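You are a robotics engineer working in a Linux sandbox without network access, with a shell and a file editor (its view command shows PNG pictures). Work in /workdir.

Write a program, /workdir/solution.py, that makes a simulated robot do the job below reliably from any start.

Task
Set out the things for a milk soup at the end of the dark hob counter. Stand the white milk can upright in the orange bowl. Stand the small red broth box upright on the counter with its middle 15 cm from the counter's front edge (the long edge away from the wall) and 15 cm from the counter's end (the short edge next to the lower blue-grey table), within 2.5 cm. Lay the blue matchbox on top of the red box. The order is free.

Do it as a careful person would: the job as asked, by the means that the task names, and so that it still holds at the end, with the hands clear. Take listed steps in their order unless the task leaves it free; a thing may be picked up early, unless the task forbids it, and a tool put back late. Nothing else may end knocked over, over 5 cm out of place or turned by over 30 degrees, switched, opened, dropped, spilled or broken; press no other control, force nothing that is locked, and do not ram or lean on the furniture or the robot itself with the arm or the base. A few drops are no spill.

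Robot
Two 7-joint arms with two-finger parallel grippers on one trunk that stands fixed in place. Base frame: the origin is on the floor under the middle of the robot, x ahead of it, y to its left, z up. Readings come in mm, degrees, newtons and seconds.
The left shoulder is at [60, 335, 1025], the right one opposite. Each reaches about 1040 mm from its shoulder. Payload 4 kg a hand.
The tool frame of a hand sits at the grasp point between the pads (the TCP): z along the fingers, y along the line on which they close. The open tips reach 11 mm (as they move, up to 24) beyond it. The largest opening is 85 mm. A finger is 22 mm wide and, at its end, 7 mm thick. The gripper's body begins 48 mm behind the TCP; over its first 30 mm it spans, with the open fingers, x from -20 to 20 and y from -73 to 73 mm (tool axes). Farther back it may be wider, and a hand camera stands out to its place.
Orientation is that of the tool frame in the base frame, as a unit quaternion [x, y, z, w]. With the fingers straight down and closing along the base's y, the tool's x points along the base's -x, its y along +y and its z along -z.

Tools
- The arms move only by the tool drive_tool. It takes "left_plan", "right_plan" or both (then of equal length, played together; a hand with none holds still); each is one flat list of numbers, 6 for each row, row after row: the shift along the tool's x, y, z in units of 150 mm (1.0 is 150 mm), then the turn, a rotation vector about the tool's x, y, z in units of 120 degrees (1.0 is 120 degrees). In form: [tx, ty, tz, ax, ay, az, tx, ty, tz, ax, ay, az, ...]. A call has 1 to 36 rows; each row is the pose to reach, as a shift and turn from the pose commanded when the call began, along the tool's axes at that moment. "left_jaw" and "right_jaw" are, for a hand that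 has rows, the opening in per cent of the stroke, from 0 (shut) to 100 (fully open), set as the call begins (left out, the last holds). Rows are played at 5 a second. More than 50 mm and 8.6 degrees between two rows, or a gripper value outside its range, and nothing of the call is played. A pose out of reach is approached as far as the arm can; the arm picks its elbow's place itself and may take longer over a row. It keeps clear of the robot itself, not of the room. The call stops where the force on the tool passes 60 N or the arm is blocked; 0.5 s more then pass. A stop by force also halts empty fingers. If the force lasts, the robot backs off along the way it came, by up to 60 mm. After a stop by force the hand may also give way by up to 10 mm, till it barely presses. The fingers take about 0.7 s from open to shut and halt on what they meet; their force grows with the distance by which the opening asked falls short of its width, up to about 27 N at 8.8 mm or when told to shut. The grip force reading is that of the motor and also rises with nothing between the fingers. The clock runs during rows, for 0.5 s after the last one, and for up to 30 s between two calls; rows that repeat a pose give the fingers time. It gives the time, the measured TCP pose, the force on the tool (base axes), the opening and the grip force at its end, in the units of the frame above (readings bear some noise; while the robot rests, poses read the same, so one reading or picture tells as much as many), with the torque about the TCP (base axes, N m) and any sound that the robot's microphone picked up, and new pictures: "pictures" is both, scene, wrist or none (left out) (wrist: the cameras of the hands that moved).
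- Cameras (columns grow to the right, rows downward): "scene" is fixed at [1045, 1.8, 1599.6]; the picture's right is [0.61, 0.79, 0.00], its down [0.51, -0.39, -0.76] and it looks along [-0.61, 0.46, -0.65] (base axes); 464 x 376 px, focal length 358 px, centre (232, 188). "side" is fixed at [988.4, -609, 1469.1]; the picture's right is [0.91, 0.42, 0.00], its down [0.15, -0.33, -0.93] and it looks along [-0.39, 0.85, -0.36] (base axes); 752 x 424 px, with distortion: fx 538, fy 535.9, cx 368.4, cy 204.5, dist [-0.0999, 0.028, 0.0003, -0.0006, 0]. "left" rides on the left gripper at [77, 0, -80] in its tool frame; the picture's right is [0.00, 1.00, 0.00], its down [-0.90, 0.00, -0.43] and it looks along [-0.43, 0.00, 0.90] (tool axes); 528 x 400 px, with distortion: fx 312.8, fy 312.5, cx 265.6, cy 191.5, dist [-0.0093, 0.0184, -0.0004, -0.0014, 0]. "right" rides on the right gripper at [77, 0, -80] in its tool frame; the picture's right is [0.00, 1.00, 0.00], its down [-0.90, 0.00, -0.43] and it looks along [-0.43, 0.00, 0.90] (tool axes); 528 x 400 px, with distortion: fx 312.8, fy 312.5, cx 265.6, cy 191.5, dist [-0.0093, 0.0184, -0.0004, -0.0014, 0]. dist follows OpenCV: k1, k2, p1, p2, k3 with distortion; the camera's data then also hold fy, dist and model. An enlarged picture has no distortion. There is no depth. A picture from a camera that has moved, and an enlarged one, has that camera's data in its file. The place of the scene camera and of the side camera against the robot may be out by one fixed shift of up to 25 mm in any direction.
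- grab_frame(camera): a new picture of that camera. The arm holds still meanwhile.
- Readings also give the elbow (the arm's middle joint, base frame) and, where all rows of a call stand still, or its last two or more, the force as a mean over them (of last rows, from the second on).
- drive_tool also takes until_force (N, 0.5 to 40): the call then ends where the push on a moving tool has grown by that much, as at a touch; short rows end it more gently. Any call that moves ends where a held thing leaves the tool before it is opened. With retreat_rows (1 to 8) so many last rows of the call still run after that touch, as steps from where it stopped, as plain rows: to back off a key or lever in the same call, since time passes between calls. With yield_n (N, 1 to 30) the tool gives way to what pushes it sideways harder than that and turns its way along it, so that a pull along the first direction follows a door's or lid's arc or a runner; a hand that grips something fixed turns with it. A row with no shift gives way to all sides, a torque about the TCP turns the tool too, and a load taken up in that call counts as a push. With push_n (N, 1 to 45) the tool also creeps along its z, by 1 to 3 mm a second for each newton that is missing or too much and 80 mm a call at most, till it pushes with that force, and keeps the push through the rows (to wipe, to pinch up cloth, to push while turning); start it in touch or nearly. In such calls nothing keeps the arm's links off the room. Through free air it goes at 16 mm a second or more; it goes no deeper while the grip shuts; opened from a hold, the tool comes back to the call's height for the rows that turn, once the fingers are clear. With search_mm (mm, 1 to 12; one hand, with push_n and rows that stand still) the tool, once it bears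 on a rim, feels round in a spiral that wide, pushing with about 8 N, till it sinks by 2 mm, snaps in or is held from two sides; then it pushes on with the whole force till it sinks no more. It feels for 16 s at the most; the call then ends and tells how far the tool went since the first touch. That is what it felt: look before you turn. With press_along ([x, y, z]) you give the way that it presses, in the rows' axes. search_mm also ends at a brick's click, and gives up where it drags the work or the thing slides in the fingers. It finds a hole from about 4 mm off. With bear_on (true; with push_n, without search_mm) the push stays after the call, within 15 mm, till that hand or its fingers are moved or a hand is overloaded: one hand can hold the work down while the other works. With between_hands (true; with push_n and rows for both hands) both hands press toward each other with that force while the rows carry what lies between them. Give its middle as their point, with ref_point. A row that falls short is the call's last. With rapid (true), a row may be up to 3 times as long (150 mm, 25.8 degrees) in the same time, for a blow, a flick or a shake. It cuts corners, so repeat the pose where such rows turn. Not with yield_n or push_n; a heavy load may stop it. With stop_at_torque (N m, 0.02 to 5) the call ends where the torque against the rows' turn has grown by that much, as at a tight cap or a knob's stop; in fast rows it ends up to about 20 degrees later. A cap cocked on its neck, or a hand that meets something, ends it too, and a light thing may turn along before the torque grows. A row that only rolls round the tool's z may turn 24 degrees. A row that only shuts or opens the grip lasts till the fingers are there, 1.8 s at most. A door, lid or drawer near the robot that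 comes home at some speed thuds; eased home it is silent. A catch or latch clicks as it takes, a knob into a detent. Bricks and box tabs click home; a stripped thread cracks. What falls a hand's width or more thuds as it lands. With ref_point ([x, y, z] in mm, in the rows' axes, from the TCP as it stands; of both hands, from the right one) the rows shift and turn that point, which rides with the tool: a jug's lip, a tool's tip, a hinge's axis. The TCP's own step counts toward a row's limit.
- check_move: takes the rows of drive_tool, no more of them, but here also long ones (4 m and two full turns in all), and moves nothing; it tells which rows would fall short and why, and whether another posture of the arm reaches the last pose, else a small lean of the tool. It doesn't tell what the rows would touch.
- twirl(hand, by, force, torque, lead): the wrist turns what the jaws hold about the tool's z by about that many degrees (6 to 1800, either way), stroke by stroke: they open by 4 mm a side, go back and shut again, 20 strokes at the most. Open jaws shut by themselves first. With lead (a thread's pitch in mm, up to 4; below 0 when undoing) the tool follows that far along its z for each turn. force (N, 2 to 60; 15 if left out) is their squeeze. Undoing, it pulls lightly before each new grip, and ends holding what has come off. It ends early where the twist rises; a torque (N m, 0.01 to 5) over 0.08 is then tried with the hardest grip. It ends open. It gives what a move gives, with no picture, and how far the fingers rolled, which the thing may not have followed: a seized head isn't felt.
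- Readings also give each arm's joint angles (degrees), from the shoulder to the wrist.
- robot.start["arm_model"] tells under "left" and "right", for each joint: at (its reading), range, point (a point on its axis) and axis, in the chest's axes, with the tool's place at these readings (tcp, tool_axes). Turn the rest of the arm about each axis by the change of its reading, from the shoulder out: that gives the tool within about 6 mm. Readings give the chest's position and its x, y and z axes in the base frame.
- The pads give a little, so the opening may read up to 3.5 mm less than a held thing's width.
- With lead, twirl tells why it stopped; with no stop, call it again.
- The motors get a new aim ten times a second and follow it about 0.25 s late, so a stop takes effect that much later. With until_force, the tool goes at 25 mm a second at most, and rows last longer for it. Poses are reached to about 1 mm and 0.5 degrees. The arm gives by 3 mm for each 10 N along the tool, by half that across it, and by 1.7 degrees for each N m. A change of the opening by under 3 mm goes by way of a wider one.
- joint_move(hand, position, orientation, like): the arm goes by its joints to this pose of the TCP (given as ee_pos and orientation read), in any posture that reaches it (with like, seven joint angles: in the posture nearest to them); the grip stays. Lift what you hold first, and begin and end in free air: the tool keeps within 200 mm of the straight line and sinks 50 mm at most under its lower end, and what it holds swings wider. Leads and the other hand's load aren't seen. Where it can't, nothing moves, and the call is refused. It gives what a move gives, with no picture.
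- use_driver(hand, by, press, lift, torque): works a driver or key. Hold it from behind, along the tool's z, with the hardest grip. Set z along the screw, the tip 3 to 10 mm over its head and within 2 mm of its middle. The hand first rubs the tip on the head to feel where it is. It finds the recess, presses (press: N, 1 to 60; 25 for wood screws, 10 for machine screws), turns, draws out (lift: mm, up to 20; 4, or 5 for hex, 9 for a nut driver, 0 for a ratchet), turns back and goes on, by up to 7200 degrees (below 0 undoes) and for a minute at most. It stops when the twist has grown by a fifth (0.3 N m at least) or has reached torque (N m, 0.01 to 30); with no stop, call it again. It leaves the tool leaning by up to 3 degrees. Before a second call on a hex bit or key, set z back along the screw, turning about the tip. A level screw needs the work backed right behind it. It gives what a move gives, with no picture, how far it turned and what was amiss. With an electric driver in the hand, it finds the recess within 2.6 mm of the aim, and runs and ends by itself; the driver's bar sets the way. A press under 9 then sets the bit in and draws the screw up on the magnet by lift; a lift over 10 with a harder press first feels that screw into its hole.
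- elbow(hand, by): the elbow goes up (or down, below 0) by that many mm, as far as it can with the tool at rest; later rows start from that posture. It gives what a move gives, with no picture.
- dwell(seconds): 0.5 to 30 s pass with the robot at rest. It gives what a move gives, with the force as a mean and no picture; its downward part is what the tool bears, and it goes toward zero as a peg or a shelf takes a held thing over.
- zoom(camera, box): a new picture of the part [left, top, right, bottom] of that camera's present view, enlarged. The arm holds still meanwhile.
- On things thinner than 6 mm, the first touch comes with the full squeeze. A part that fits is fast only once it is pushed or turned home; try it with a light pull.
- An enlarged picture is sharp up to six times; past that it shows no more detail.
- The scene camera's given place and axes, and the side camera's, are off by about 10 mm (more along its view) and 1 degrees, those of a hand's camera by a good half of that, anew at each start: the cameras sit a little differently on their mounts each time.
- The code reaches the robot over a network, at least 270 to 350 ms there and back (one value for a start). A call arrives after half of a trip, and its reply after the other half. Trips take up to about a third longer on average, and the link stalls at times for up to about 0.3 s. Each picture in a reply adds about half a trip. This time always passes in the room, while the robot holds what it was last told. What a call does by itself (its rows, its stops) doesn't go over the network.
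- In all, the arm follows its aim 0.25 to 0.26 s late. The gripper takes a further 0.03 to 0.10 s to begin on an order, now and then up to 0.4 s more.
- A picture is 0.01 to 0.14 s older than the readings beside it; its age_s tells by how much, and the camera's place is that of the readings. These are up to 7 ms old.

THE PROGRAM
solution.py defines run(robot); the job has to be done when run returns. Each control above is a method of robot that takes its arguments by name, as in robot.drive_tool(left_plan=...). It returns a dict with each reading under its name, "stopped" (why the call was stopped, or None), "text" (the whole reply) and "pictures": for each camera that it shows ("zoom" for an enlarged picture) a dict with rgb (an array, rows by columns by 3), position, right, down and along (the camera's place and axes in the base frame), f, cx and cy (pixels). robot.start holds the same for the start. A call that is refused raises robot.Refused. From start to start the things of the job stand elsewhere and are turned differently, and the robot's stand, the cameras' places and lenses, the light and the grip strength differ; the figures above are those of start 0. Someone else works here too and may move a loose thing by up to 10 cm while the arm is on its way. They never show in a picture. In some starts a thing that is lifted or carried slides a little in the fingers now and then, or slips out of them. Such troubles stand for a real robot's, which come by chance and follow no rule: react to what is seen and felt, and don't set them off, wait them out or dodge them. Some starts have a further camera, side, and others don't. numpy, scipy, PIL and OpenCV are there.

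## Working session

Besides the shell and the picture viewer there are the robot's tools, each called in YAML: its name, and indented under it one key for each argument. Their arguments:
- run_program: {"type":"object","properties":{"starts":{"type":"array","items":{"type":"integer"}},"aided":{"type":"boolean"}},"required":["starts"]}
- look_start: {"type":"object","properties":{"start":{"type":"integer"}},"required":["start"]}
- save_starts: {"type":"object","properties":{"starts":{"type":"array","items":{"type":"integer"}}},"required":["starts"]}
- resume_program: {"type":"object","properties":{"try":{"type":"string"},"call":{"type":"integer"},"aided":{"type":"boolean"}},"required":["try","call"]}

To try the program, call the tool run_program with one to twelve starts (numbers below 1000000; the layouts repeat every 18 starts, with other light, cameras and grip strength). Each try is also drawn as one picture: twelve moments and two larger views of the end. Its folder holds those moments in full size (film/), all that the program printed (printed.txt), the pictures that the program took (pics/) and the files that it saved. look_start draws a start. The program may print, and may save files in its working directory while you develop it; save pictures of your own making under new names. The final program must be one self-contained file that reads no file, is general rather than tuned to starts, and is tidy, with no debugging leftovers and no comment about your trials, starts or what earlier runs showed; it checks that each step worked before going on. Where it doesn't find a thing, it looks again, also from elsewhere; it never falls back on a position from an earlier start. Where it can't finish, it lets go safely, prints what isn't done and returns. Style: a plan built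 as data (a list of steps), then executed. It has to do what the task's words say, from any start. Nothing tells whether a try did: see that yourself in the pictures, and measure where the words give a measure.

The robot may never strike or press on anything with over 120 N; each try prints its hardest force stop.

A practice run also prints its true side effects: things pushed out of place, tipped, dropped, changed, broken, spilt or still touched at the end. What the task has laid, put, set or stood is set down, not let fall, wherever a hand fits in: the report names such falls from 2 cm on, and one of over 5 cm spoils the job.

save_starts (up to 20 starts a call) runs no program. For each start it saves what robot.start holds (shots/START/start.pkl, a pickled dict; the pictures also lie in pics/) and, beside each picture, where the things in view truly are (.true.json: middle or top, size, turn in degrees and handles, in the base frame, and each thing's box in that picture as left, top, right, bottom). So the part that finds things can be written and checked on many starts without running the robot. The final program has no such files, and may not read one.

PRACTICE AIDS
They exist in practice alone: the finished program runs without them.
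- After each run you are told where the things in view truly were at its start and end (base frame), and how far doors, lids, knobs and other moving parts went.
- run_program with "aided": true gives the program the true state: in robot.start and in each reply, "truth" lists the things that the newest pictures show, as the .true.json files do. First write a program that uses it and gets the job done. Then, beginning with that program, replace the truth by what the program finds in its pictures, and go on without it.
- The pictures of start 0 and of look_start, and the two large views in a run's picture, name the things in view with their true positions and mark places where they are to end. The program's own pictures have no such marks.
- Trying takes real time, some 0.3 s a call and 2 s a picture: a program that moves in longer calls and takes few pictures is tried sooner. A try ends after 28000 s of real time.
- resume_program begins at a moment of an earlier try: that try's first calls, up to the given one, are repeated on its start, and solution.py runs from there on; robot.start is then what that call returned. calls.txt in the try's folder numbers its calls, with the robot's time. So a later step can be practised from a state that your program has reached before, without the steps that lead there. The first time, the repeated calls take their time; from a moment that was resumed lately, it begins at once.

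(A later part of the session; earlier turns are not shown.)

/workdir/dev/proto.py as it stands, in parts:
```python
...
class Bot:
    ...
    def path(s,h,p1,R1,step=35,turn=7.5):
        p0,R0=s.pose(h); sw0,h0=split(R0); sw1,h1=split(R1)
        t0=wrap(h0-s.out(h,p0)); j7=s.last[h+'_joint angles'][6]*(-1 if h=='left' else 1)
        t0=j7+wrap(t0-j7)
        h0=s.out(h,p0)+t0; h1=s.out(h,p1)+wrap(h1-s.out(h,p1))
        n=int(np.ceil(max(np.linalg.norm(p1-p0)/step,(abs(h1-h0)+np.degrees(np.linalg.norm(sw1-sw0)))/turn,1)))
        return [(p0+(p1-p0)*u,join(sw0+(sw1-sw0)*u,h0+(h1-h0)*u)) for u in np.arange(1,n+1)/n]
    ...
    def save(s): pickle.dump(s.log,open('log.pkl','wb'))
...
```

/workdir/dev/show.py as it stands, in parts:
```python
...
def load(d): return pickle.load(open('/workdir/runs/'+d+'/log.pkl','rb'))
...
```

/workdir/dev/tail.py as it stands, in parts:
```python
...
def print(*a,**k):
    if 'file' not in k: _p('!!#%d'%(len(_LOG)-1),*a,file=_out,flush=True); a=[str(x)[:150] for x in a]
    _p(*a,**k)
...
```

View /workdir/runs/032_start885027/film.png

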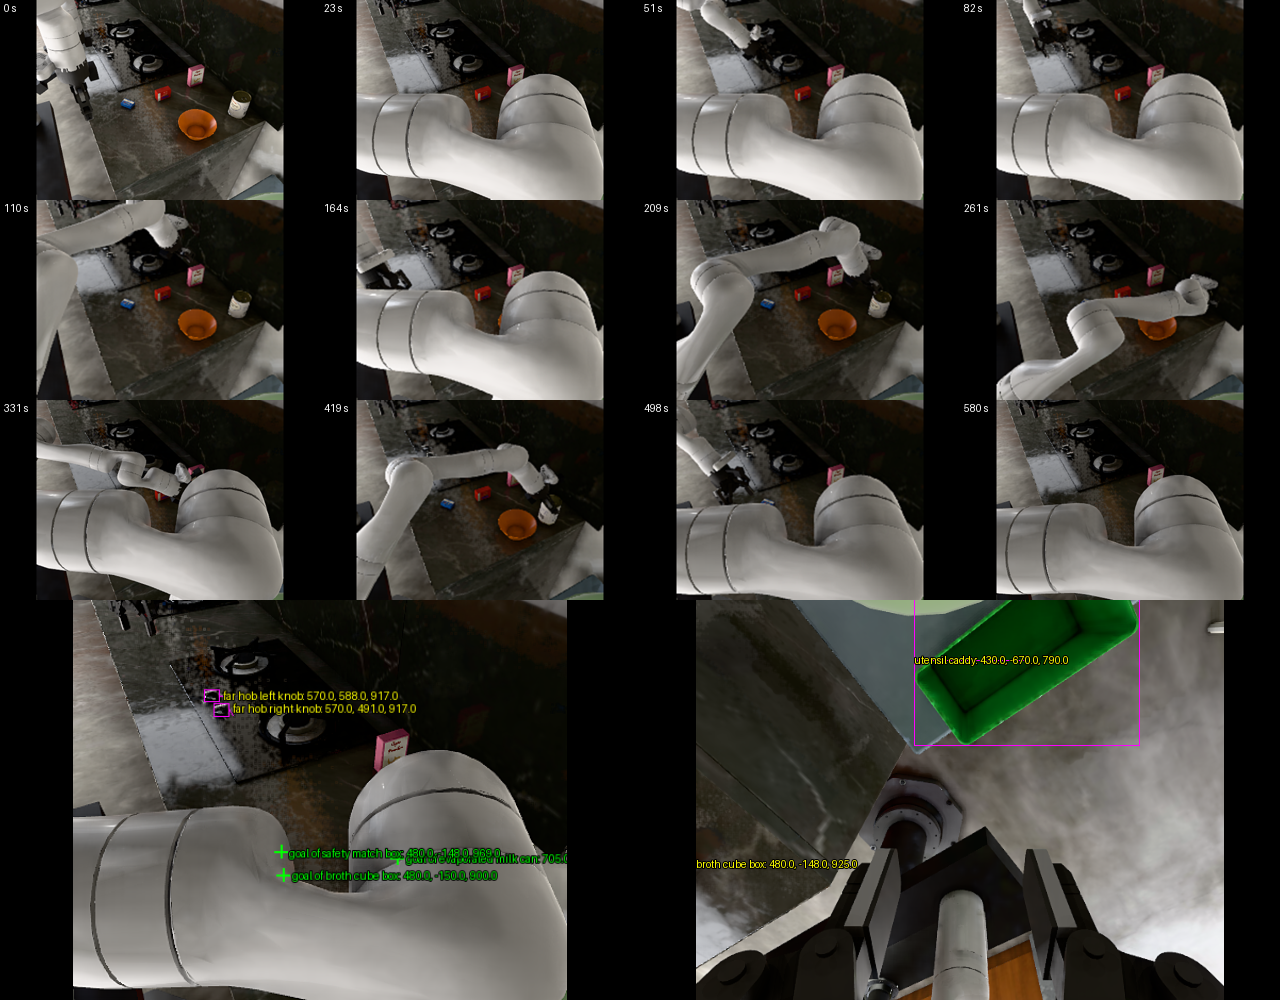

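```bash
cd /workdir; md5sum solution.py dev/final_v5.py; wc -l solution.py; ls runs | tail -20; for d in runs/032_* runs/033_*; do echo "== $d"; cat $d/printed.txt | head -20; done
```

```text
ea54b279f7ee0271fc064732d8a1a2a0  solution.py
ea54b279f7ee0271fc064732d8a1a2a0  dev/final_v5.py
1590 solution.py
031_start56007
031_start56012
032_start315459
032_start624703
032_start841742
032_start885027
032_start908410
032_start930408
032_start934755
032_start959789
032_start985487
033_start140986
033_start247028
033_start322796
033_start484234
033_start557909
033_start563400
033_start699109
033_start813612
033_start981127
== runs/032_start315459
Setback in put broth spot: the fingers met something on the way to the red broth box
Done: the can stands in the bowl, the broth box on its spot and the matchbox lies on top.
== runs/032_start624703
Done: the can stands in the bowl, the broth box on its spot and the matchbox lies on top.
== runs/032_start841742
Done: the can stands in the bowl, the broth box on its spot and the matchbox lies on top.
== runs/032_start885027
Setback in put can bowl: the white milk can slid in the fingers
Setback in put can bowl: the white milk can has moved
Setback in put can bowl: the right hand fell short by 165 mm and 1 degrees
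Done: the can stands in the bowl, the broth box on its spot and the matchbox lies on top.
== runs/032_start908410
Setback in put can bowl: the white milk can has moved
Setback in put can bowl: the left hand fell short by 8 mm and 1 degrees
Setback in put can bowl: the white milk can slid in the fingers
The left arm keeps its posture: it found no way there; nothing moved
Done: the can stands in the bowl, the broth box on its spot and the matchbox lies on top.
== runs/032_start930408
Setback in put can bowl: the white milk can has moved
Setback in put match broth: the red broth box has moved
Done: the can stands in the bowl, the broth box on its spot and the matchbox lies on top.
== runs/032_start934755
Done: the can stands in the bowl, the broth box on its spot and the matchbox lies on top.
== runs/032_start959789
Setback in put broth spot: the red broth box has moved
Done: the can stands in the bowl, the broth box on its spot and the matchbox lies on top.
== runs/032_start985487
Done: the can stands in the bowl, the broth box on its spot and the matchbox lies on top.
== runs/033_start140986
Done: the can stands in the bowl, the broth box on its spot and the matchbox lies on top.
== runs/033_start247028
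Done: the can stands in the bowl, the broth box on its spot and the matchbox lies on top.
== runs/033_start322796
Done: the can stands in the bowl, the broth box on its spot and the matchbox lies on top.
== runs/033_start484234
Setback in put can bowl: the white milk can has moved
Done: the can stands in the bowl, the broth box on its spot and the matchbox lies on top.
== runs/033_start557909
Setback in put can bowl: the white milk can has moved
Setback in put can bowl: the white milk can slid in the fingers
While taking it back: the white milk can slipped
While setting it down: the white milk can slipped
Setback in put can bowl: the left hand was stopped: stopped in row 17 (left hand): the held thing left the tool; the commanded pose is now the measured one
Done: the can stands in the bowl, the broth box on its spot and the matchbox lies on top.
== runs/033_start563400
Setback in put match broth: the blue matchbox has moved
Done: the can stands in the bowl, the broth box on its spot and the matchbox lies on top.
== runs/033_start699109
Setback in put can bowl: the white milk can has moved
Done: the can stands in the bowl, the broth box on its spot and the matchbox lies on top.
== runs/033_start813612
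Setback in put can bowl: the white milk can has moved
Done: the can stands in the bowl, the broth box on its spot and the matchbox lies on top.
== runs/033_start981127
Setback in put can bowl: the white milk can has moved
Setback in put broth spot: the red broth box slid in the fingers
Done: the can stands in the bowl, the broth box on its spot and the matchbox lies on top.
```

```bash
cd /workdir; ls runs/032_start885027 runs/033_start557909; sed -n 100,135p runs/032_start885027/calls.txt | cut -c1-260; echo; grep -n "" runs/033_start557909/calls.txt | sed -n 1,200p | cut -c1-200 | grep -n -i -E "stop|left the" 
```

```text
runs/032_start885027:
calls.txt
film
film.png
pics
printed.txt
solution.py

runs/033_start557909:
calls.txt
film
film.png
pics
printed.txt
solution.py
100 319.6 s grab_frame
101 323.4 s drive_tool
102 323.7 s grab_frame
103 328.7 s drive_tool
104 329.0 s grab_frame
105 330.8 s grab_frame
106 337.4 s drive_tool
107 342.6 s drive_tool
108 342.9 s grab_frame
109 348.0 s drive_tool
110 348.3 s grab_frame
111 350.9 s drive_tool
112 351.2 s grab_frame
113 353.9 s drive_tool
114 354.2 s grab_frame
115 359.7 s drive_tool
116 360.0 s grab_frame
117 360.5 s grab_frame
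118 365.0 s drive_tool
119 368.7 s drive_tool
120 369.0 s grab_frame
121 370.8 s drive_tool
122 373.1 s drive_tool
123 373.3 s grab_frame
124 375.8 s drive_tool
125 378.6 s drive_tool
126 383.7 s drive_tool
127 389.7 s drive_tool
128 390.0 s grab_frame
129 393.9 s drive_tool
130 394.2 s grab_frame
131 396.1 s grab_frame
132 402.3 s drive_tool
133 407.3 s drive_tool
134 407.6 s grab_frame
135 412.8 s drive_tool
```

View /workdir/runs/033_start557909/film.png

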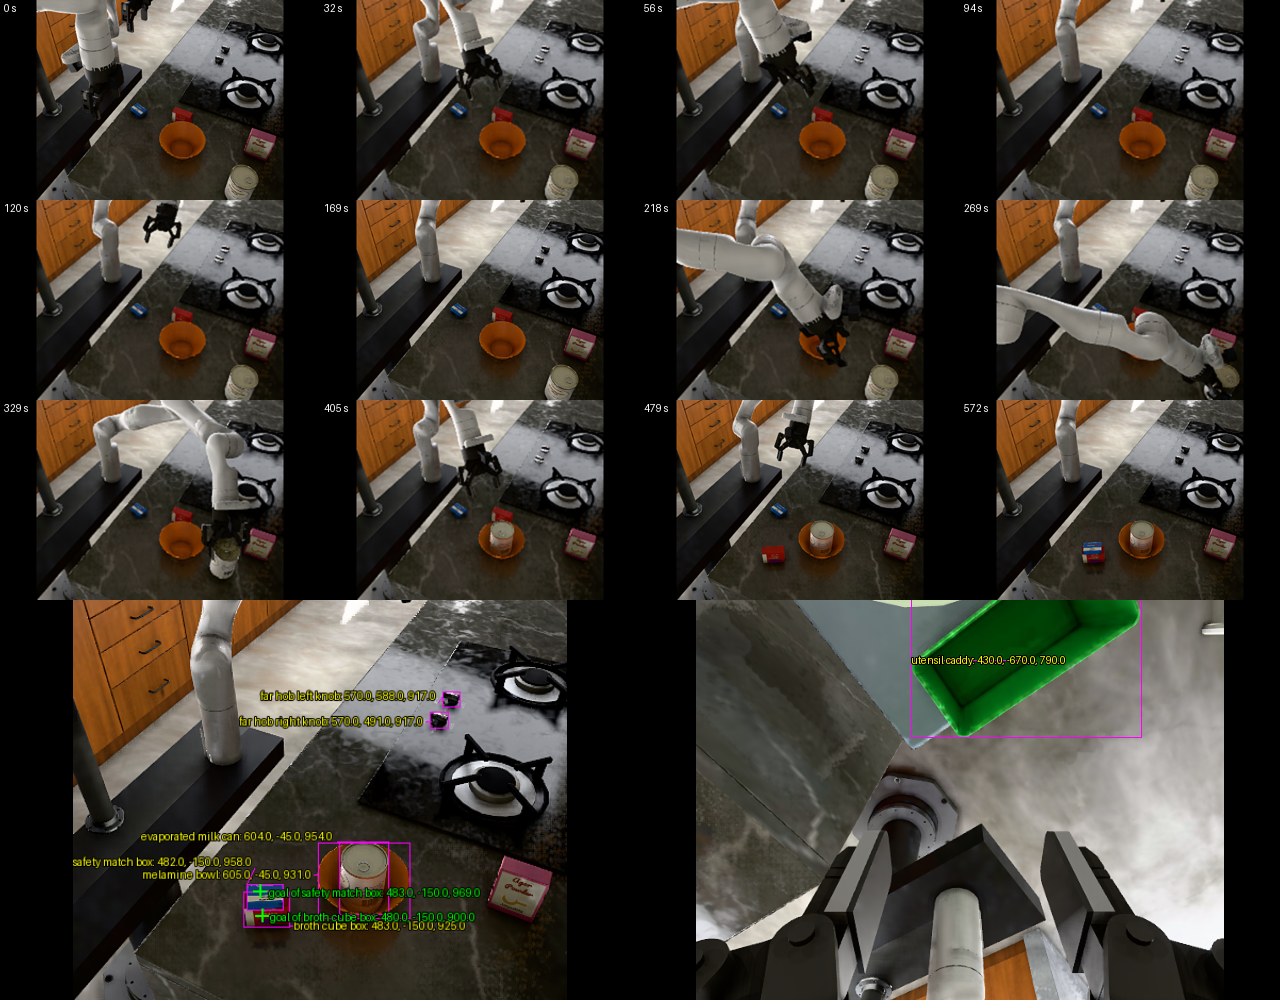

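```bash
cd /workdir/runs/032_start885027/pics; python3 - <<'E'
import json,glob,os
import numpy as np
from PIL import Image
fs=sorted(glob.glob('*.png'))
sel=[f for f in fs if 125<=int(f[:3])<=175]
for f in sel:
    j=f[:-4]+'.json'
    if os.path.exists(j):
        d=json.load(open(j))
        print(f,np.round(d.get('position',[0,0,0])),np.round(d.get('along',[0,0,0]),2))
    else: print(f)
W=528;H=400
ims=[Image.open(f).convert('RGB').resize((396,300)) for f in sel[:16]]
sheet=Image.new('RGB',(396*4,300*((len(ims)+3)//4)))
from PIL import ImageDraw
for i,(im,f) in enumerate(zip(ims,sel)):
    ImageDraw.Draw(im).text((4,4),f,fill=(255,255,0))
    sheet.paste(im,((i%4)*396,(i//4)*300))
sheet.save('/tmp/sheet885.png')
E
```

```text
128_left.png [ 624. -148. 1190.] [ 0.13 -0.11 -0.98]
130_left.png [ 730. -128. 1186.] [ 0.28 -0.19 -0.94]
132_left.png [ 719. -182. 1158.] [ 0.49 -0.12 -0.86]
133_scene.png [ 310. -644. 1608.] [ 0.33  0.65 -0.69]
136_right.png [ 864. -238. 1155.] [ 0.33  0.09 -0.94]
138_right.png [ 898. -227. 1082.] [ 0.33  0.09 -0.94]
141_right.png [ 899. -228. 1084.] [ 0.32  0.08 -0.94]
143_right.png [ 898. -228. 1105.] [ 0.32  0.08 -0.94]
145_right.png [ 851. -222. 1107.] [ 0.23 -0.23 -0.94]
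146_scene.png [ 310. -644. 1608.] [ 0.33  0.65 -0.69]
149_right.png [ 852. -223. 1105.] [ 0.23 -0.23 -0.94]
152_right.png [ 852. -224. 1094.] [ 0.23 -0.23 -0.94]
158_left.png [ 624. -147. 1191.] [ 0.13 -0.11 -0.99]
160_left.png [ 731. -137. 1188.] [ 0.28 -0.2  -0.94]
161_scene.png [ 310. -644. 1608.] [ 0.33  0.65 -0.69]
164_right.png [ 837. -223. 1165.] [ 0.2  -0.05 -0.98]
166_right.png [ 865. -230. 1092.] [ 0.2  -0.06 -0.98]
168_right.png [ 865. -231. 1092.] [ 0.21 -0.05 -0.98]
171_right.png [ 865. -231. 1113.] [ 0.2  -0.05 -0.98]
172_scene.png [ 310. -644. 1608.] [ 0.33  0.65 -0.69]
174_right.png [ 710. -208. 1143.] [ 0.1   0.18 -0.98]
```

```bash
cd /workdir; grep -n "^def \|^class \|^    def " solution.py | sed -n 1,200p; grep -n "fell short" solution.py
```

```text
74:class Setback(Exception):
80:def shift(offset):
87:def turn(axis, degrees):
92:def swing(vector):
99:def place(pose):
103:def attitude(pose):
107:def carried(pose, points):
112:def seen_from(pose, points):
116:def length(vector):
120:def unit(vector):
124:def bearing(vector):
128:def wrap(degrees):
132:def apart(a, b):
138:def ramp(value, low, high):
142:def half_size(name):
146:def half_height(name, pose):
154:def underside(name, pose):
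158:def topside(name, pose):
162:def resting(name, pose, level):
167:def rest_attitudes(name):
172:def rings(name):
182:def block(low, high, spacing):
190:def skin(name):
202:def distance_to(name, pose, points):
220:def mismatch(name, a, b):
225:def finger_advance(gap):
231:def finger_points(gap):
246:def hand_points(gap):
271:def camera_pose(picture):
277:class View:
280:    def __init__(self, camera, picture, mounts, robot_balls):
292:    def logs(self):
296:    def pose(self):
299:    def project(self, points, pose=None):
305:    def on_level(self, pixel, level):
311:    def sample(image, pixels, how=cv2.INTER_LINEAR):
315:    def depth_map(self, things):
329:    def cue(self, name, blur=0.0):
342:    def edges(self, blur):
347:def edge_directions(logs, blur, faint):
355:def corrected(camera_pose, mount):
359:def outline(view, name, pose, count=96):
380:def best_nearby(view, name, pose, depth_map, grain, offsets, turns):
408:def grid(directions, reach, step):
413:def refine(view, name, pose, depth_map, coarsest=4):
428:def patches(view, name, level):
441:def search(view, name, seeds, depth_map, attitudes, span):
454:def stray_colour(view, name, pose):
466:def shows_can_bottom(view, pose, depth_map):
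478:def right_way_up(view, name, pose, known, depth_map):
482:    def blank(points):
507:class Marks:
512:    def __init__(self, view, name, pose, depth_map):
523:    def slide(self, view, pose, tool):
548:def sightings(view, things):
560:def adjust(seen, worktop, doubt):
569:    def unpack(x):
573:    def misses(x):
582:    def residuals(x):
600:def map_frame(yaw, level):
606:def map_cells():
611:def edge_map(view, level, things):
620:def best_corner(views, level, things):
636:    def along(values, axis):
639:    def innermost(lines, axis):
643:    def judge(yaw):
665:def to_state(pose):
673:def from_state(state):
677:def timed(states, step):
688:class Arms:
691:    def __init__(self, robot):
699:    def pose(self, hand):
703:    def gap(self, hand):
706:    def balls(self, camera):
719:    def view(self, camera):
723:    def strain(self, hand, tools):
738:    def winding(self, hand):
742:    def unwind(self, hand, tool):
749:    def line(self, hand, goal):
759:    def drive(self, hand, states, step, opening=None, touch=None, settle=2):
781:    def check_arrival(self, hand, goal):
786:    def move(self, hand, goal, step, **options):
792:    def set_jaws(self, hand, opening):
798:class Load:
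801:    def __init__(self, name, move, marks, refuge):
807:    def points(self, tools):
811:def body(tools, load=None):
818:class Kitchen:
821:    def __init__(self):
824:    def without(self, *names):
827:    def note(self, name, pose):
834:    def is_news(self, name, pose, beyond):
838:    def on_counter(self, point, onto_hob=150):
844:    def counter_places(self, xs, ys):
847:    def wall_room(self, points):
852:    def room(self, points, *ignoring):
861:    def lifts_to_clear(self, tools, load):
873:    def seat(self, where):
881:    def open_from_above(self, name, poses, where=None):
886:    def goals(self, name, where):
891:    def rests_on(self, name, where, within):
898:    def in_place(self, name, where):
901:    def free_places(self, name):
919:    def cover(self, view, name, level):
924:    def find_in(self, view, name, near=None, reach=100):
949:    def still_there(self, view, name):
962:    def notice_changes(self, view, besides=None):
977:def opening_for(width):
981:def hover(tools):
987:def grips(name):
1016:class Planner:
1019:    def __init__(self, arms, kitchen):
1023:    def look_pose(self, hand, target, distance, slant, roll):
1037:    def route(self, hand, goal, load=None):
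1060:    def stopover(self, load, goal):
1071:    def slide_way(self, load, way):
1079:    def reach_costs(self, hand, pose, holds):
1096:    def crowding(self, name, tool, width):
1107:    def best_move(self, name, goals, hand_costs, goal_costs=0):
1134:    def onward_costs(self, name, stages, goals, goal_costs, hand):
1155:    def move_by_stage(self, name, goals, hand_costs):
1170:class Job:
1173:    def __init__(self, robot):
1185:    def travel(self, hand, goal, opening):
1192:    def park(self, hand):
1200:    def clear_hands(self):
1204:    def hand_costs(self):
1210:    def look(self, target, distance, slant, roll, hands=None):
1222:    def spot_from_afar(self, views, name):
1228:    def leads(self, name):
1241:    def locate(self, name):
1263:    def find_things(self):
1279:    def calibrate(self):
1292:    def fit_cameras(self, level, doubt):
1308:    def find_corner(self):
1328:    def feel_counter(self):
1349:    def check_load(self):
1355:    def watch_load(self):
1366:    def check_grip(self):
1373:    def check_place(self, name, check, seems_there):
1380:    def pick(self, name, move):
1406:    def bring_over(self, goal):
1414:    def lower(self, goal):
1429:    def slide_bowl_home(self, goal):
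1443:    def let_go(self, goal):
1449:    def load_onto(self, name, move, carrier):
1465:    def transfer(self, name, move, where=None):
1480:    def move_aside(self, name):
1485:    def clear_away_matchbox(self):
1493:    def advance(self, name, where):
1509:    def put(self, name, where):
1522:    def straight_below(self):
1528:    def still_loaded(self):
1536:    def recover(self):
1557:    def attempt(self, step, *arguments):
1574:def run(robot):
784:            raise Setback(f"the {hand} hand fell short by {distance:.0f} mm and {angle:.0f} degrees")
```

View /tmp/sheet885.png

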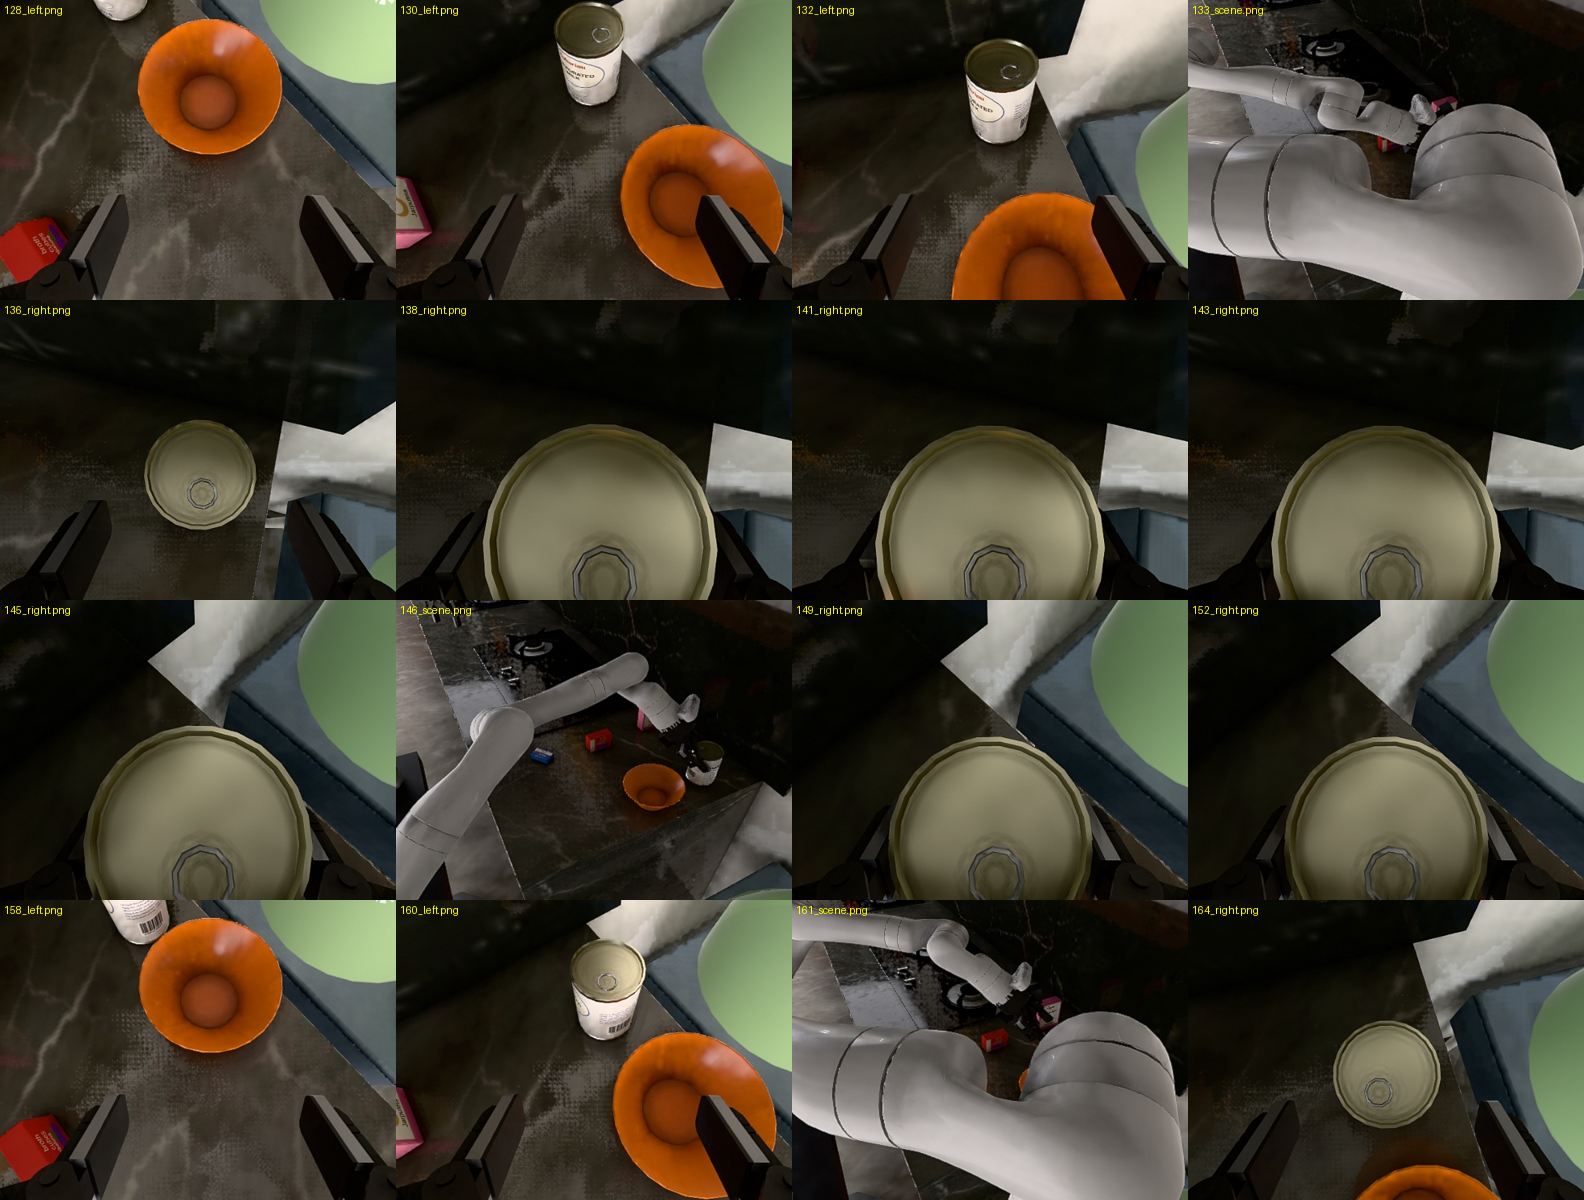

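```bash
cd /workdir; sed -n 660,800p solution.py; sed -n 1010,1170p solution.py
```

```text
    return max((judge(rough + more) for more in np.arange(-1, 1.1, 0.25)), key=lambda found: found[0])[1:]


# ---------------------------------------------------------------- the arms

def to_state(pose):
    """Place, lean of the fingers from straight down (a rotation vector) and heading of a tool."""
    fingers = pose[..., :3, 2]
    lean = unit(np.cross(-UP, fingers)) * np.degrees(np.arccos(np.clip(-fingers[..., 2:], -1, 1)))
    heading = bearing((swing(-lean) @ pose)[..., :3, 0])
    return np.concatenate([place(pose), lean, heading[..., None]], -1)


def from_state(state):
    return shift(state[..., :3]) @ swing(state[..., 3:6]) @ turn("z", state[..., 6]) @ FINGERS_DOWN


def timed(states, step):
    """One state for each row along a path, starting and ending gently."""
    change = np.diff(states, axis=0)
    effort = np.maximum(length(change[:, :3]) / step, (length(change[:, 3:6]) + np.abs(change[:, 6])) / 7.5)
    run = np.r_[0, np.cumsum(effort + 1e-6)]
    count = int(np.ceil(run[-1])) + 3
    speeds = np.minimum(1, np.minimum(np.arange(1, count + 1), np.arange(count, 0, -1)) * 0.4)
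    moments = np.cumsum(speeds) / speeds.sum() * run[-1]
    return np.transpose([np.interp(moments, run, column) for column in states.T])


class Arms:
    """The robot's readings, cameras and plain moves."""

    def __init__(self, robot):
        self.robot, self.readings, self.mounts = robot, robot.start, {}
        self.fixed_cameras = [c for c in ("scene", "side") if c in robot.start["pictures"]]
        chest = np.array(robot.start["chest position"])
        self.shoulders = {hand: chest + (60, 335 * SIDE[hand], 0) for hand in HANDS}
        self.eyes = {hand: np.linalg.inv(self.pose(hand)) @ camera_pose(robot.start["pictures"][hand])
                     for hand in HANDS}

    def pose(self, hand):
        turned = Rotation.from_quat(self.readings[hand + "_orientation"]).as_rotvec(degrees=True)
        return shift(self.readings[hand + "_ee_pos"]) @ swing(turned)

    def gap(self, hand):
        return int(np.clip(round(self.readings[hand + "_finger_gap"]), 0, STROKE))

    def balls(self, camera):
        """Balls (x, y, z, radius) that cover the parts of the robot that may block a camera's view."""
        parts = []
        for hand in HANDS:
            tool, elbow = self.pose(hand), self.readings[hand + "_elbow"]
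            if hand == camera:
                parts.append((carried(tool, finger_points(self.gap(hand))), 5))
            else:
                wrist = carried(tool, -UP[None] * WRIST_TO_TCP)[0]
                parts += [(carried(tool, hand_points(self.gap(hand))), 16),
                          (np.linspace(self.shoulders[hand], elbow, 12), 55), (np.linspace(elbow, wrist, 10), 55)]
        return np.vstack([np.c_[points, np.full(len(points), radius)] for points, radius in parts])

    def view(self, camera):
        picture = self.robot.grab_frame(camera=camera)["pictures"][camera]
        return View(camera, picture, self.mounts, self.balls(camera))

    def strain(self, hand, tools):
        """How awkward these tool poses are for an arm: 0 is easy, from OUT_OF_REACH on they won't do."""
        fingers = tools[..., :3, 2]
        wrist = place(tools) - WRIST_TO_TCP * fingers - self.shoulders[hand]
        span, outward = length(wrist), unit(wrist)
        along = np.minimum((UPPER_ARM ** 2 - FOREARM ** 2 + span ** 2) / (2 * span), UPPER_ARM)[..., None]
        elbow = outward * along + unit(UP - outward * outward[..., 2:]) * np.sqrt(UPPER_ARM ** 2 - along ** 2)
        bend = np.degrees(np.arccos(np.clip(np.sum(unit(wrist - elbow) * fingers, -1), -1, 1)))
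        lean = 90 - np.degrees(np.arctan2(elbow[..., 2], np.sum(elbow * unit(wrist * (1, 1, 0)), -1)))
        twist = np.abs(wrap(to_state(tools)[..., 6] - bearing(wrist)))
        across, from_trunk = -SIDE[hand] * tools[..., 1, 3], length(tools[..., :2, 3])
        limits = ((span, 650, 725), (span, 390, 330), (bend, 98, 116), (bend, 30, 8),
                  (lean, 18, -22), (twist, 90, 160), (across, 280, 380), (from_trunk, 350, 270))
        return OUT_OF_REACH * sum(ramp(*limit) ** 3 for limit in limits) + (twist / 150) ** 2

    def winding(self, hand):
        """How far the joints that roll the arm have drifted: at 1 little play is left before their stops."""
        return np.max(np.abs(self.readings[hand + "_joint angles"][:5:2]) / (130, 80, 110))

    def unwind(self, hand, tool):
        try:
            self.readings = self.robot.joint_move(hand=hand, position=place(tool).tolist(), like=PARKED_JOINTS,
                                                  orientation=Rotation.from_matrix(tool[:3, :3]).as_quat().tolist())
        except self.robot.Refused as refusal:
            print(f"The {hand} arm keeps its posture: {refusal}")

    def line(self, hand, goal):
        """States from the tool's present pose to a goal, with the wrist never turned past its stop."""
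        ends = to_state(np.array([self.pose(hand), goal]))
        outward = bearing(ends[:, :3] - self.shoulders[hand])
        twists = np.array([-SIDE[hand] * self.readings[hand + "_joint angles"][6], 0])
        if abs(wrap(ends[1, 6] - ends[0, 6])) < 10:
            twists[1] = twists[0]
        ends[:, 6] = outward + twists + wrap(ends[:, 6] - outward - twists)
        return np.linspace(*ends, int(length(ends[1, :3] - ends[0, :3]) / 15 + np.ptp(ends[:, 6]) / 15) + 3)

    def drive(self, hand, states, step, opening=None, touch=None, settle=2):
        """Follows a path; tells whether it ended early at a touch of that many newtons."""
        poses = from_state(timed(states, step))
        poses = np.vstack([poses] + [poses[-1:]] * settle)
        options = {} if opening is None else {hand + "_jaw": float(min(100, 100 * opening / STROKE))}
        options.update({} if touch is None else {"until_force": touch})
        origin = self.pose(hand)
        for part in np.array_split(poses, max(len(poses) // 36, int(np.ptp(states[:, 6]) / 170)) + 1):
            moves = np.linalg.inv(origin) @ part
            rows = np.c_[place(moves) / 150, Rotation.from_matrix(moves[:, :3, :3]).as_rotvec(degrees=True) / 120]
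            try:
                self.readings = self.robot.drive_tool(**{hand + "_plan": rows.ravel().tolist()}, **options)
            except self.robot.Refused as refusal:
                raise Setback(f"a move was refused: {refusal}")
            stopped = self.readings["stopped"]
            if stopped and touch and "as was asked" in stopped:
                return True
            if stopped:
                raise Setback(f"the {hand} hand was stopped: {stopped}")
            origin = part[-1]
        return False

    def check_arrival(self, hand, goal):
        distance, angle = apart(self.pose(hand), goal)
        if distance > 8 or angle > 4:
            raise Setback(f"the {hand} hand fell short by {distance:.0f} mm and {angle:.0f} degrees")

    def move(self, hand, goal, step, **options):
        touched = self.drive(hand, self.line(hand, goal), step, **options)
        if not touched:
            self.check_arrival(hand, goal)
        return touched

    def set_jaws(self, hand, opening):
        self.move(hand, self.pose(hand), 1, opening=opening)


# ---------------------------------------------------------------- what is where

class Load:
    """A thing in a hand. `tool` is the tool's pose in the thing's frame; it leaves `grip` if the thing slides."""

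        usable = np.isfinite(cost) & (distance_to(name, np.eye(4), carried(tools, palm)).min(1) > 5)
        for twin in twins if name == "can" else side @ turn("z", (0, 180)) @ side.T:
            found.append((twin @ tools[usable], np.full(usable.sum(), width), cost[usable]))
    return Grips(*(np.concatenate(column) for column in zip(*found)))


class Planner:
    """Chooses poses and paths that the arms reach and that keep clear of everything."""

    def __init__(self, arms, kitchen):
        self.arms, self.kitchen = arms, kitchen
        self.failed = []  # tool poses of moves that went wrong; others are tried first

    def look_pose(self, hand, target, distance, slant, roll):
        """The easiest tool pose from which the hand's camera sees a target beyond the fingers."""
        outward = bearing(target - self.arms.shoulders[hand])
        swerve, more_slant, farther = np.transpose(list(itertools.product(
            (0, -20, 20, -45, 45, -70, 70), range(-30, 41, 10), (0, 40, 90))))
        sights = shift(target) @ turn("z", outward + swerve) @ turn("y", -slant - more_slant) @ FINGERS_DOWN
        eyes = sights @ shift(-UP * (distance + farther)[:, None]) @ turn("z", 90 + roll) @ turn("x", -12)
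        tools = eyes @ np.linalg.inv(self.arms.eyes[hand])
        points = body(tools)
        clear = (points[..., 2].min(1) > self.kitchen.level + SAFE_HEIGHT - 10) & (self.kitchen.wall_room(points) > 25)
        costs = self.arms.strain(hand, tools) + np.abs(swerve) / 20 + np.abs(more_slant) / 8 + farther / 30
        costs = np.where(clear, costs, np.inf)
        return costs.min(), tools[costs.argmin()]

    def route(self, hand, goal, load=None):
        """A path to a goal: over all things when empty; with a load low, around them and to just above the goal."""
        line, kitchen = self.arms.line(hand, goal), self.kitchen
        bow = np.outer(np.sin(np.linspace(0, np.pi, len(line))), unit(np.cross(UP, line[-1, :3] - line[0, :3])))
        options = []
        for detour in (0, -60, 60, -120, 120, -180, 180):
            path = line + np.c_[bow * detour, np.zeros((len(line), 4))]
            if load:
                path[:, 2] = line[:, 2].min()
            lifts = ndimage.maximum_filter1d(kitchen.lifts_to_clear(from_state(path), load), 3)
            path[:, 2] += lifts
            cost = abs(detour) / 8 + lifts.mean() + 3 * self.arms.strain(hand, from_state(path)).max()
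            cost += 10 * max(0, 10 - kitchen.wall_room(body(from_state(path), load)).min())
            if load:
                cost += 3 * max(0, 70 - seen_from(kitchen.counter, path[:, :3])[:, :2].min())
            options.append((cost, path))
            if cost < 10:
                break
        path = np.vstack([line[:1], min(options, key=lambda option: option[0])[1], line[-1:]])
        if load:
            path[-1, 2] = min(path[-2, 2], path[-1, 2] + load.sag + 8)
        return path

    def stopover(self, load, goal):
        """The last place on the way to a goal where a load could be set down, if there is one."""
        kitchen, name = self.kitchen, load.name
        for point in np.linspace(place(goal), place(kitchen.things[name]), 25):
            pose = resting(name, shift(point) @ attitude(goal), kitchen.level)
            tool = pose @ load.tool
            if (kitchen.room(load.points(tool), name) > 30 and self.crowding(name, tool, load.width) < 1
                    and self.arms.strain(load.hand, tool) < OUT_OF_REACH):
                return pose
        return None

    def slide_way(self, load, way):
        """As much of this way as the bowl can be slid by the can in it."""
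        ways = np.linspace(0 * way, way, 21)
        tools, bowls = shift(ways) @ self.arms.pose(load.hand), shift(ways) @ self.kitchen.things["bowl"]
        room = self.kitchen.room(np.hstack([body(tools, load), carried(bowls, skin("bowl"))]), "can", "bowl")
        blocked = (room < min(room[0] - 1, 5)) | (self.arms.strain(load.hand, tools) > OUT_OF_REACH)
        return ways[max(blocked.argmax() - 1, 0) if blocked.any() else -1]

    def reach_costs(self, hand, pose, holds):
        """Per grip: how hard it is for this hand to hold a thing in this pose."""
        costs = np.full(len(holds.cost), np.inf)
        rise = pose[2] @ holds.tool
        tilt = np.degrees(np.arccos(np.clip(-rise[:, 2], -1, 1)))
        tips = rise[:, 2] * (11 + finger_advance(holds.width)) - 11 * np.abs(rise[:, 0])
        lowest = rise[:, 3] + np.minimum(tips, (rise[:, :3] @ HAND_CORNERS.T).min(1))
        fit = (np.abs(rise[:, 1]) < 0.1) & (tilt < 81) & (rise[:, 0] > -0.55) & (lowest > self.kitchen.level + 2.5)
        if fit.any():
            tools = pose @ holds.tool[fit]
            strain = np.maximum(self.arms.strain(hand, tools), self.arms.strain(hand, hover(tools)))
            costs[fit] = np.where(strain < OUT_OF_REACH, strain + tilt[fit] / 35 - np.minimum(rise[fit, 0], 0), np.inf)
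            for tool in self.failed:
                distance, angle = apart(tools, tool)
                costs[fit] += 1.5 * (distance < 25) * (angle < 20)
        return costs

    def crowding(self, name, tool, width):
        """A cost for how near the hand comes to anything else as it goes in and shuts, unless it stays above that."""
        points = np.vstack([carried(tool, hand_points(width)),
                            *carried(np.linspace(tool, hover(tool), 4), hand_points(opening_for(width)))])
        lowest = points[:, 2].min()
        beneath = [other for other, pose in self.kitchen.things.items() if topside(other, pose) < lowest - 3]
        room = min(self.kitchen.room(points, name, *beneath), self.kitchen.wall_room(points))
        if room < 2 or lowest < self.kitchen.level + 2:
            return np.inf
        return 10 * ramp(room, 14, 2) ** 2

    def best_move(self, name, goals, hand_costs, goal_costs=0):
        """The best hand, grip and goal to bring a thing to one of the goals."""
        if not len(goals):
            return None
        start, holds, hands = self.kitchen.things[name], grips(name), list(hand_costs)
        picks = np.array([hand_costs[hand] + holds.cost + self.reach_costs(hand, start, holds) for hand in hands])
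        usable = np.isfinite(picks).any(0)
        holds = Grips(*(column[usable] for column in holds))
        costs = np.array([[self.reach_costs(hand, goal, holds) for hand in hands] for goal in goals]) + picks[:, usable]
        costs += np.reshape(goal_costs, (-1, 1, 1))

        @lru_cache(None)
        def crowding(goal, grip):
            return self.crowding(name, (start if goal is None else goals[goal]) @ holds.tool[grip], holds.width[grip])

        best, least = None, np.inf
        for index in np.argsort(costs, axis=None):
            goal, hand, grip = np.unravel_index(index, costs.shape)
            cost = costs[goal, hand, grip]
            if cost >= least or crowding.cache_info().currsize > (600 if best else 4000):
                break
            cost += crowding(None, grip)
            if cost < least and cost + crowding(goal, grip) < least:
                least = cost + crowding(goal, grip)
                best = Move(hands[hand], holds.tool[grip], holds.width[grip], goals[goal])
        return best

    def onward_costs(self, name, stages, goals, goal_costs, hand):
        """Per stage: how hard it is for this hand to bring a thing from there to one of the goals."""
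        holds = grips(name)
        ends = np.array([self.reach_costs(hand, goal, holds) for goal in goals]) + holds.cost + goal_costs[:, None]

        @lru_cache(None)
        def finish(grip):
            return min(ends[goal, grip] + self.crowding(name, goals[goal] @ holds.tool[grip], holds.width[grip])
                       for goal in ends[:, grip].argsort()[:3])

        def onward(stage):
            starts = self.reach_costs(hand, stage, holds)
            for grip in (starts + ends.min(0)).argsort()[:30]:
                if np.isfinite(starts[grip]) and np.isfinite(finish(grip)):
                    crowding = self.crowding(name, stage @ holds.tool[grip], holds.width[grip])
                    if np.isfinite(crowding):
                        return starts[grip] + crowding + finish(grip)
            return np.inf

        return [onward(stage) for stage in stages]

    def move_by_stage(self, name, goals, hand_costs):
        """A move to a free place from which a new grip leads on toward the goals."""
        costs = np.zeros(len(goals))
        for stages in filter(len, self.kitchen.free_places(name)):
            costs = np.min([self.onward_costs(name, stages, goals, costs, hand) for hand in hand_costs], 0)
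            futile = [0 if self.kitchen.is_news(name, stage, 8) else np.inf for stage in stages]
            move = self.best_move(name, stages, hand_costs, costs + futile)
            if move:
                return move
            goals = stages
        return None


# ---------------------------------------------------------------- the steps

class Job:
```

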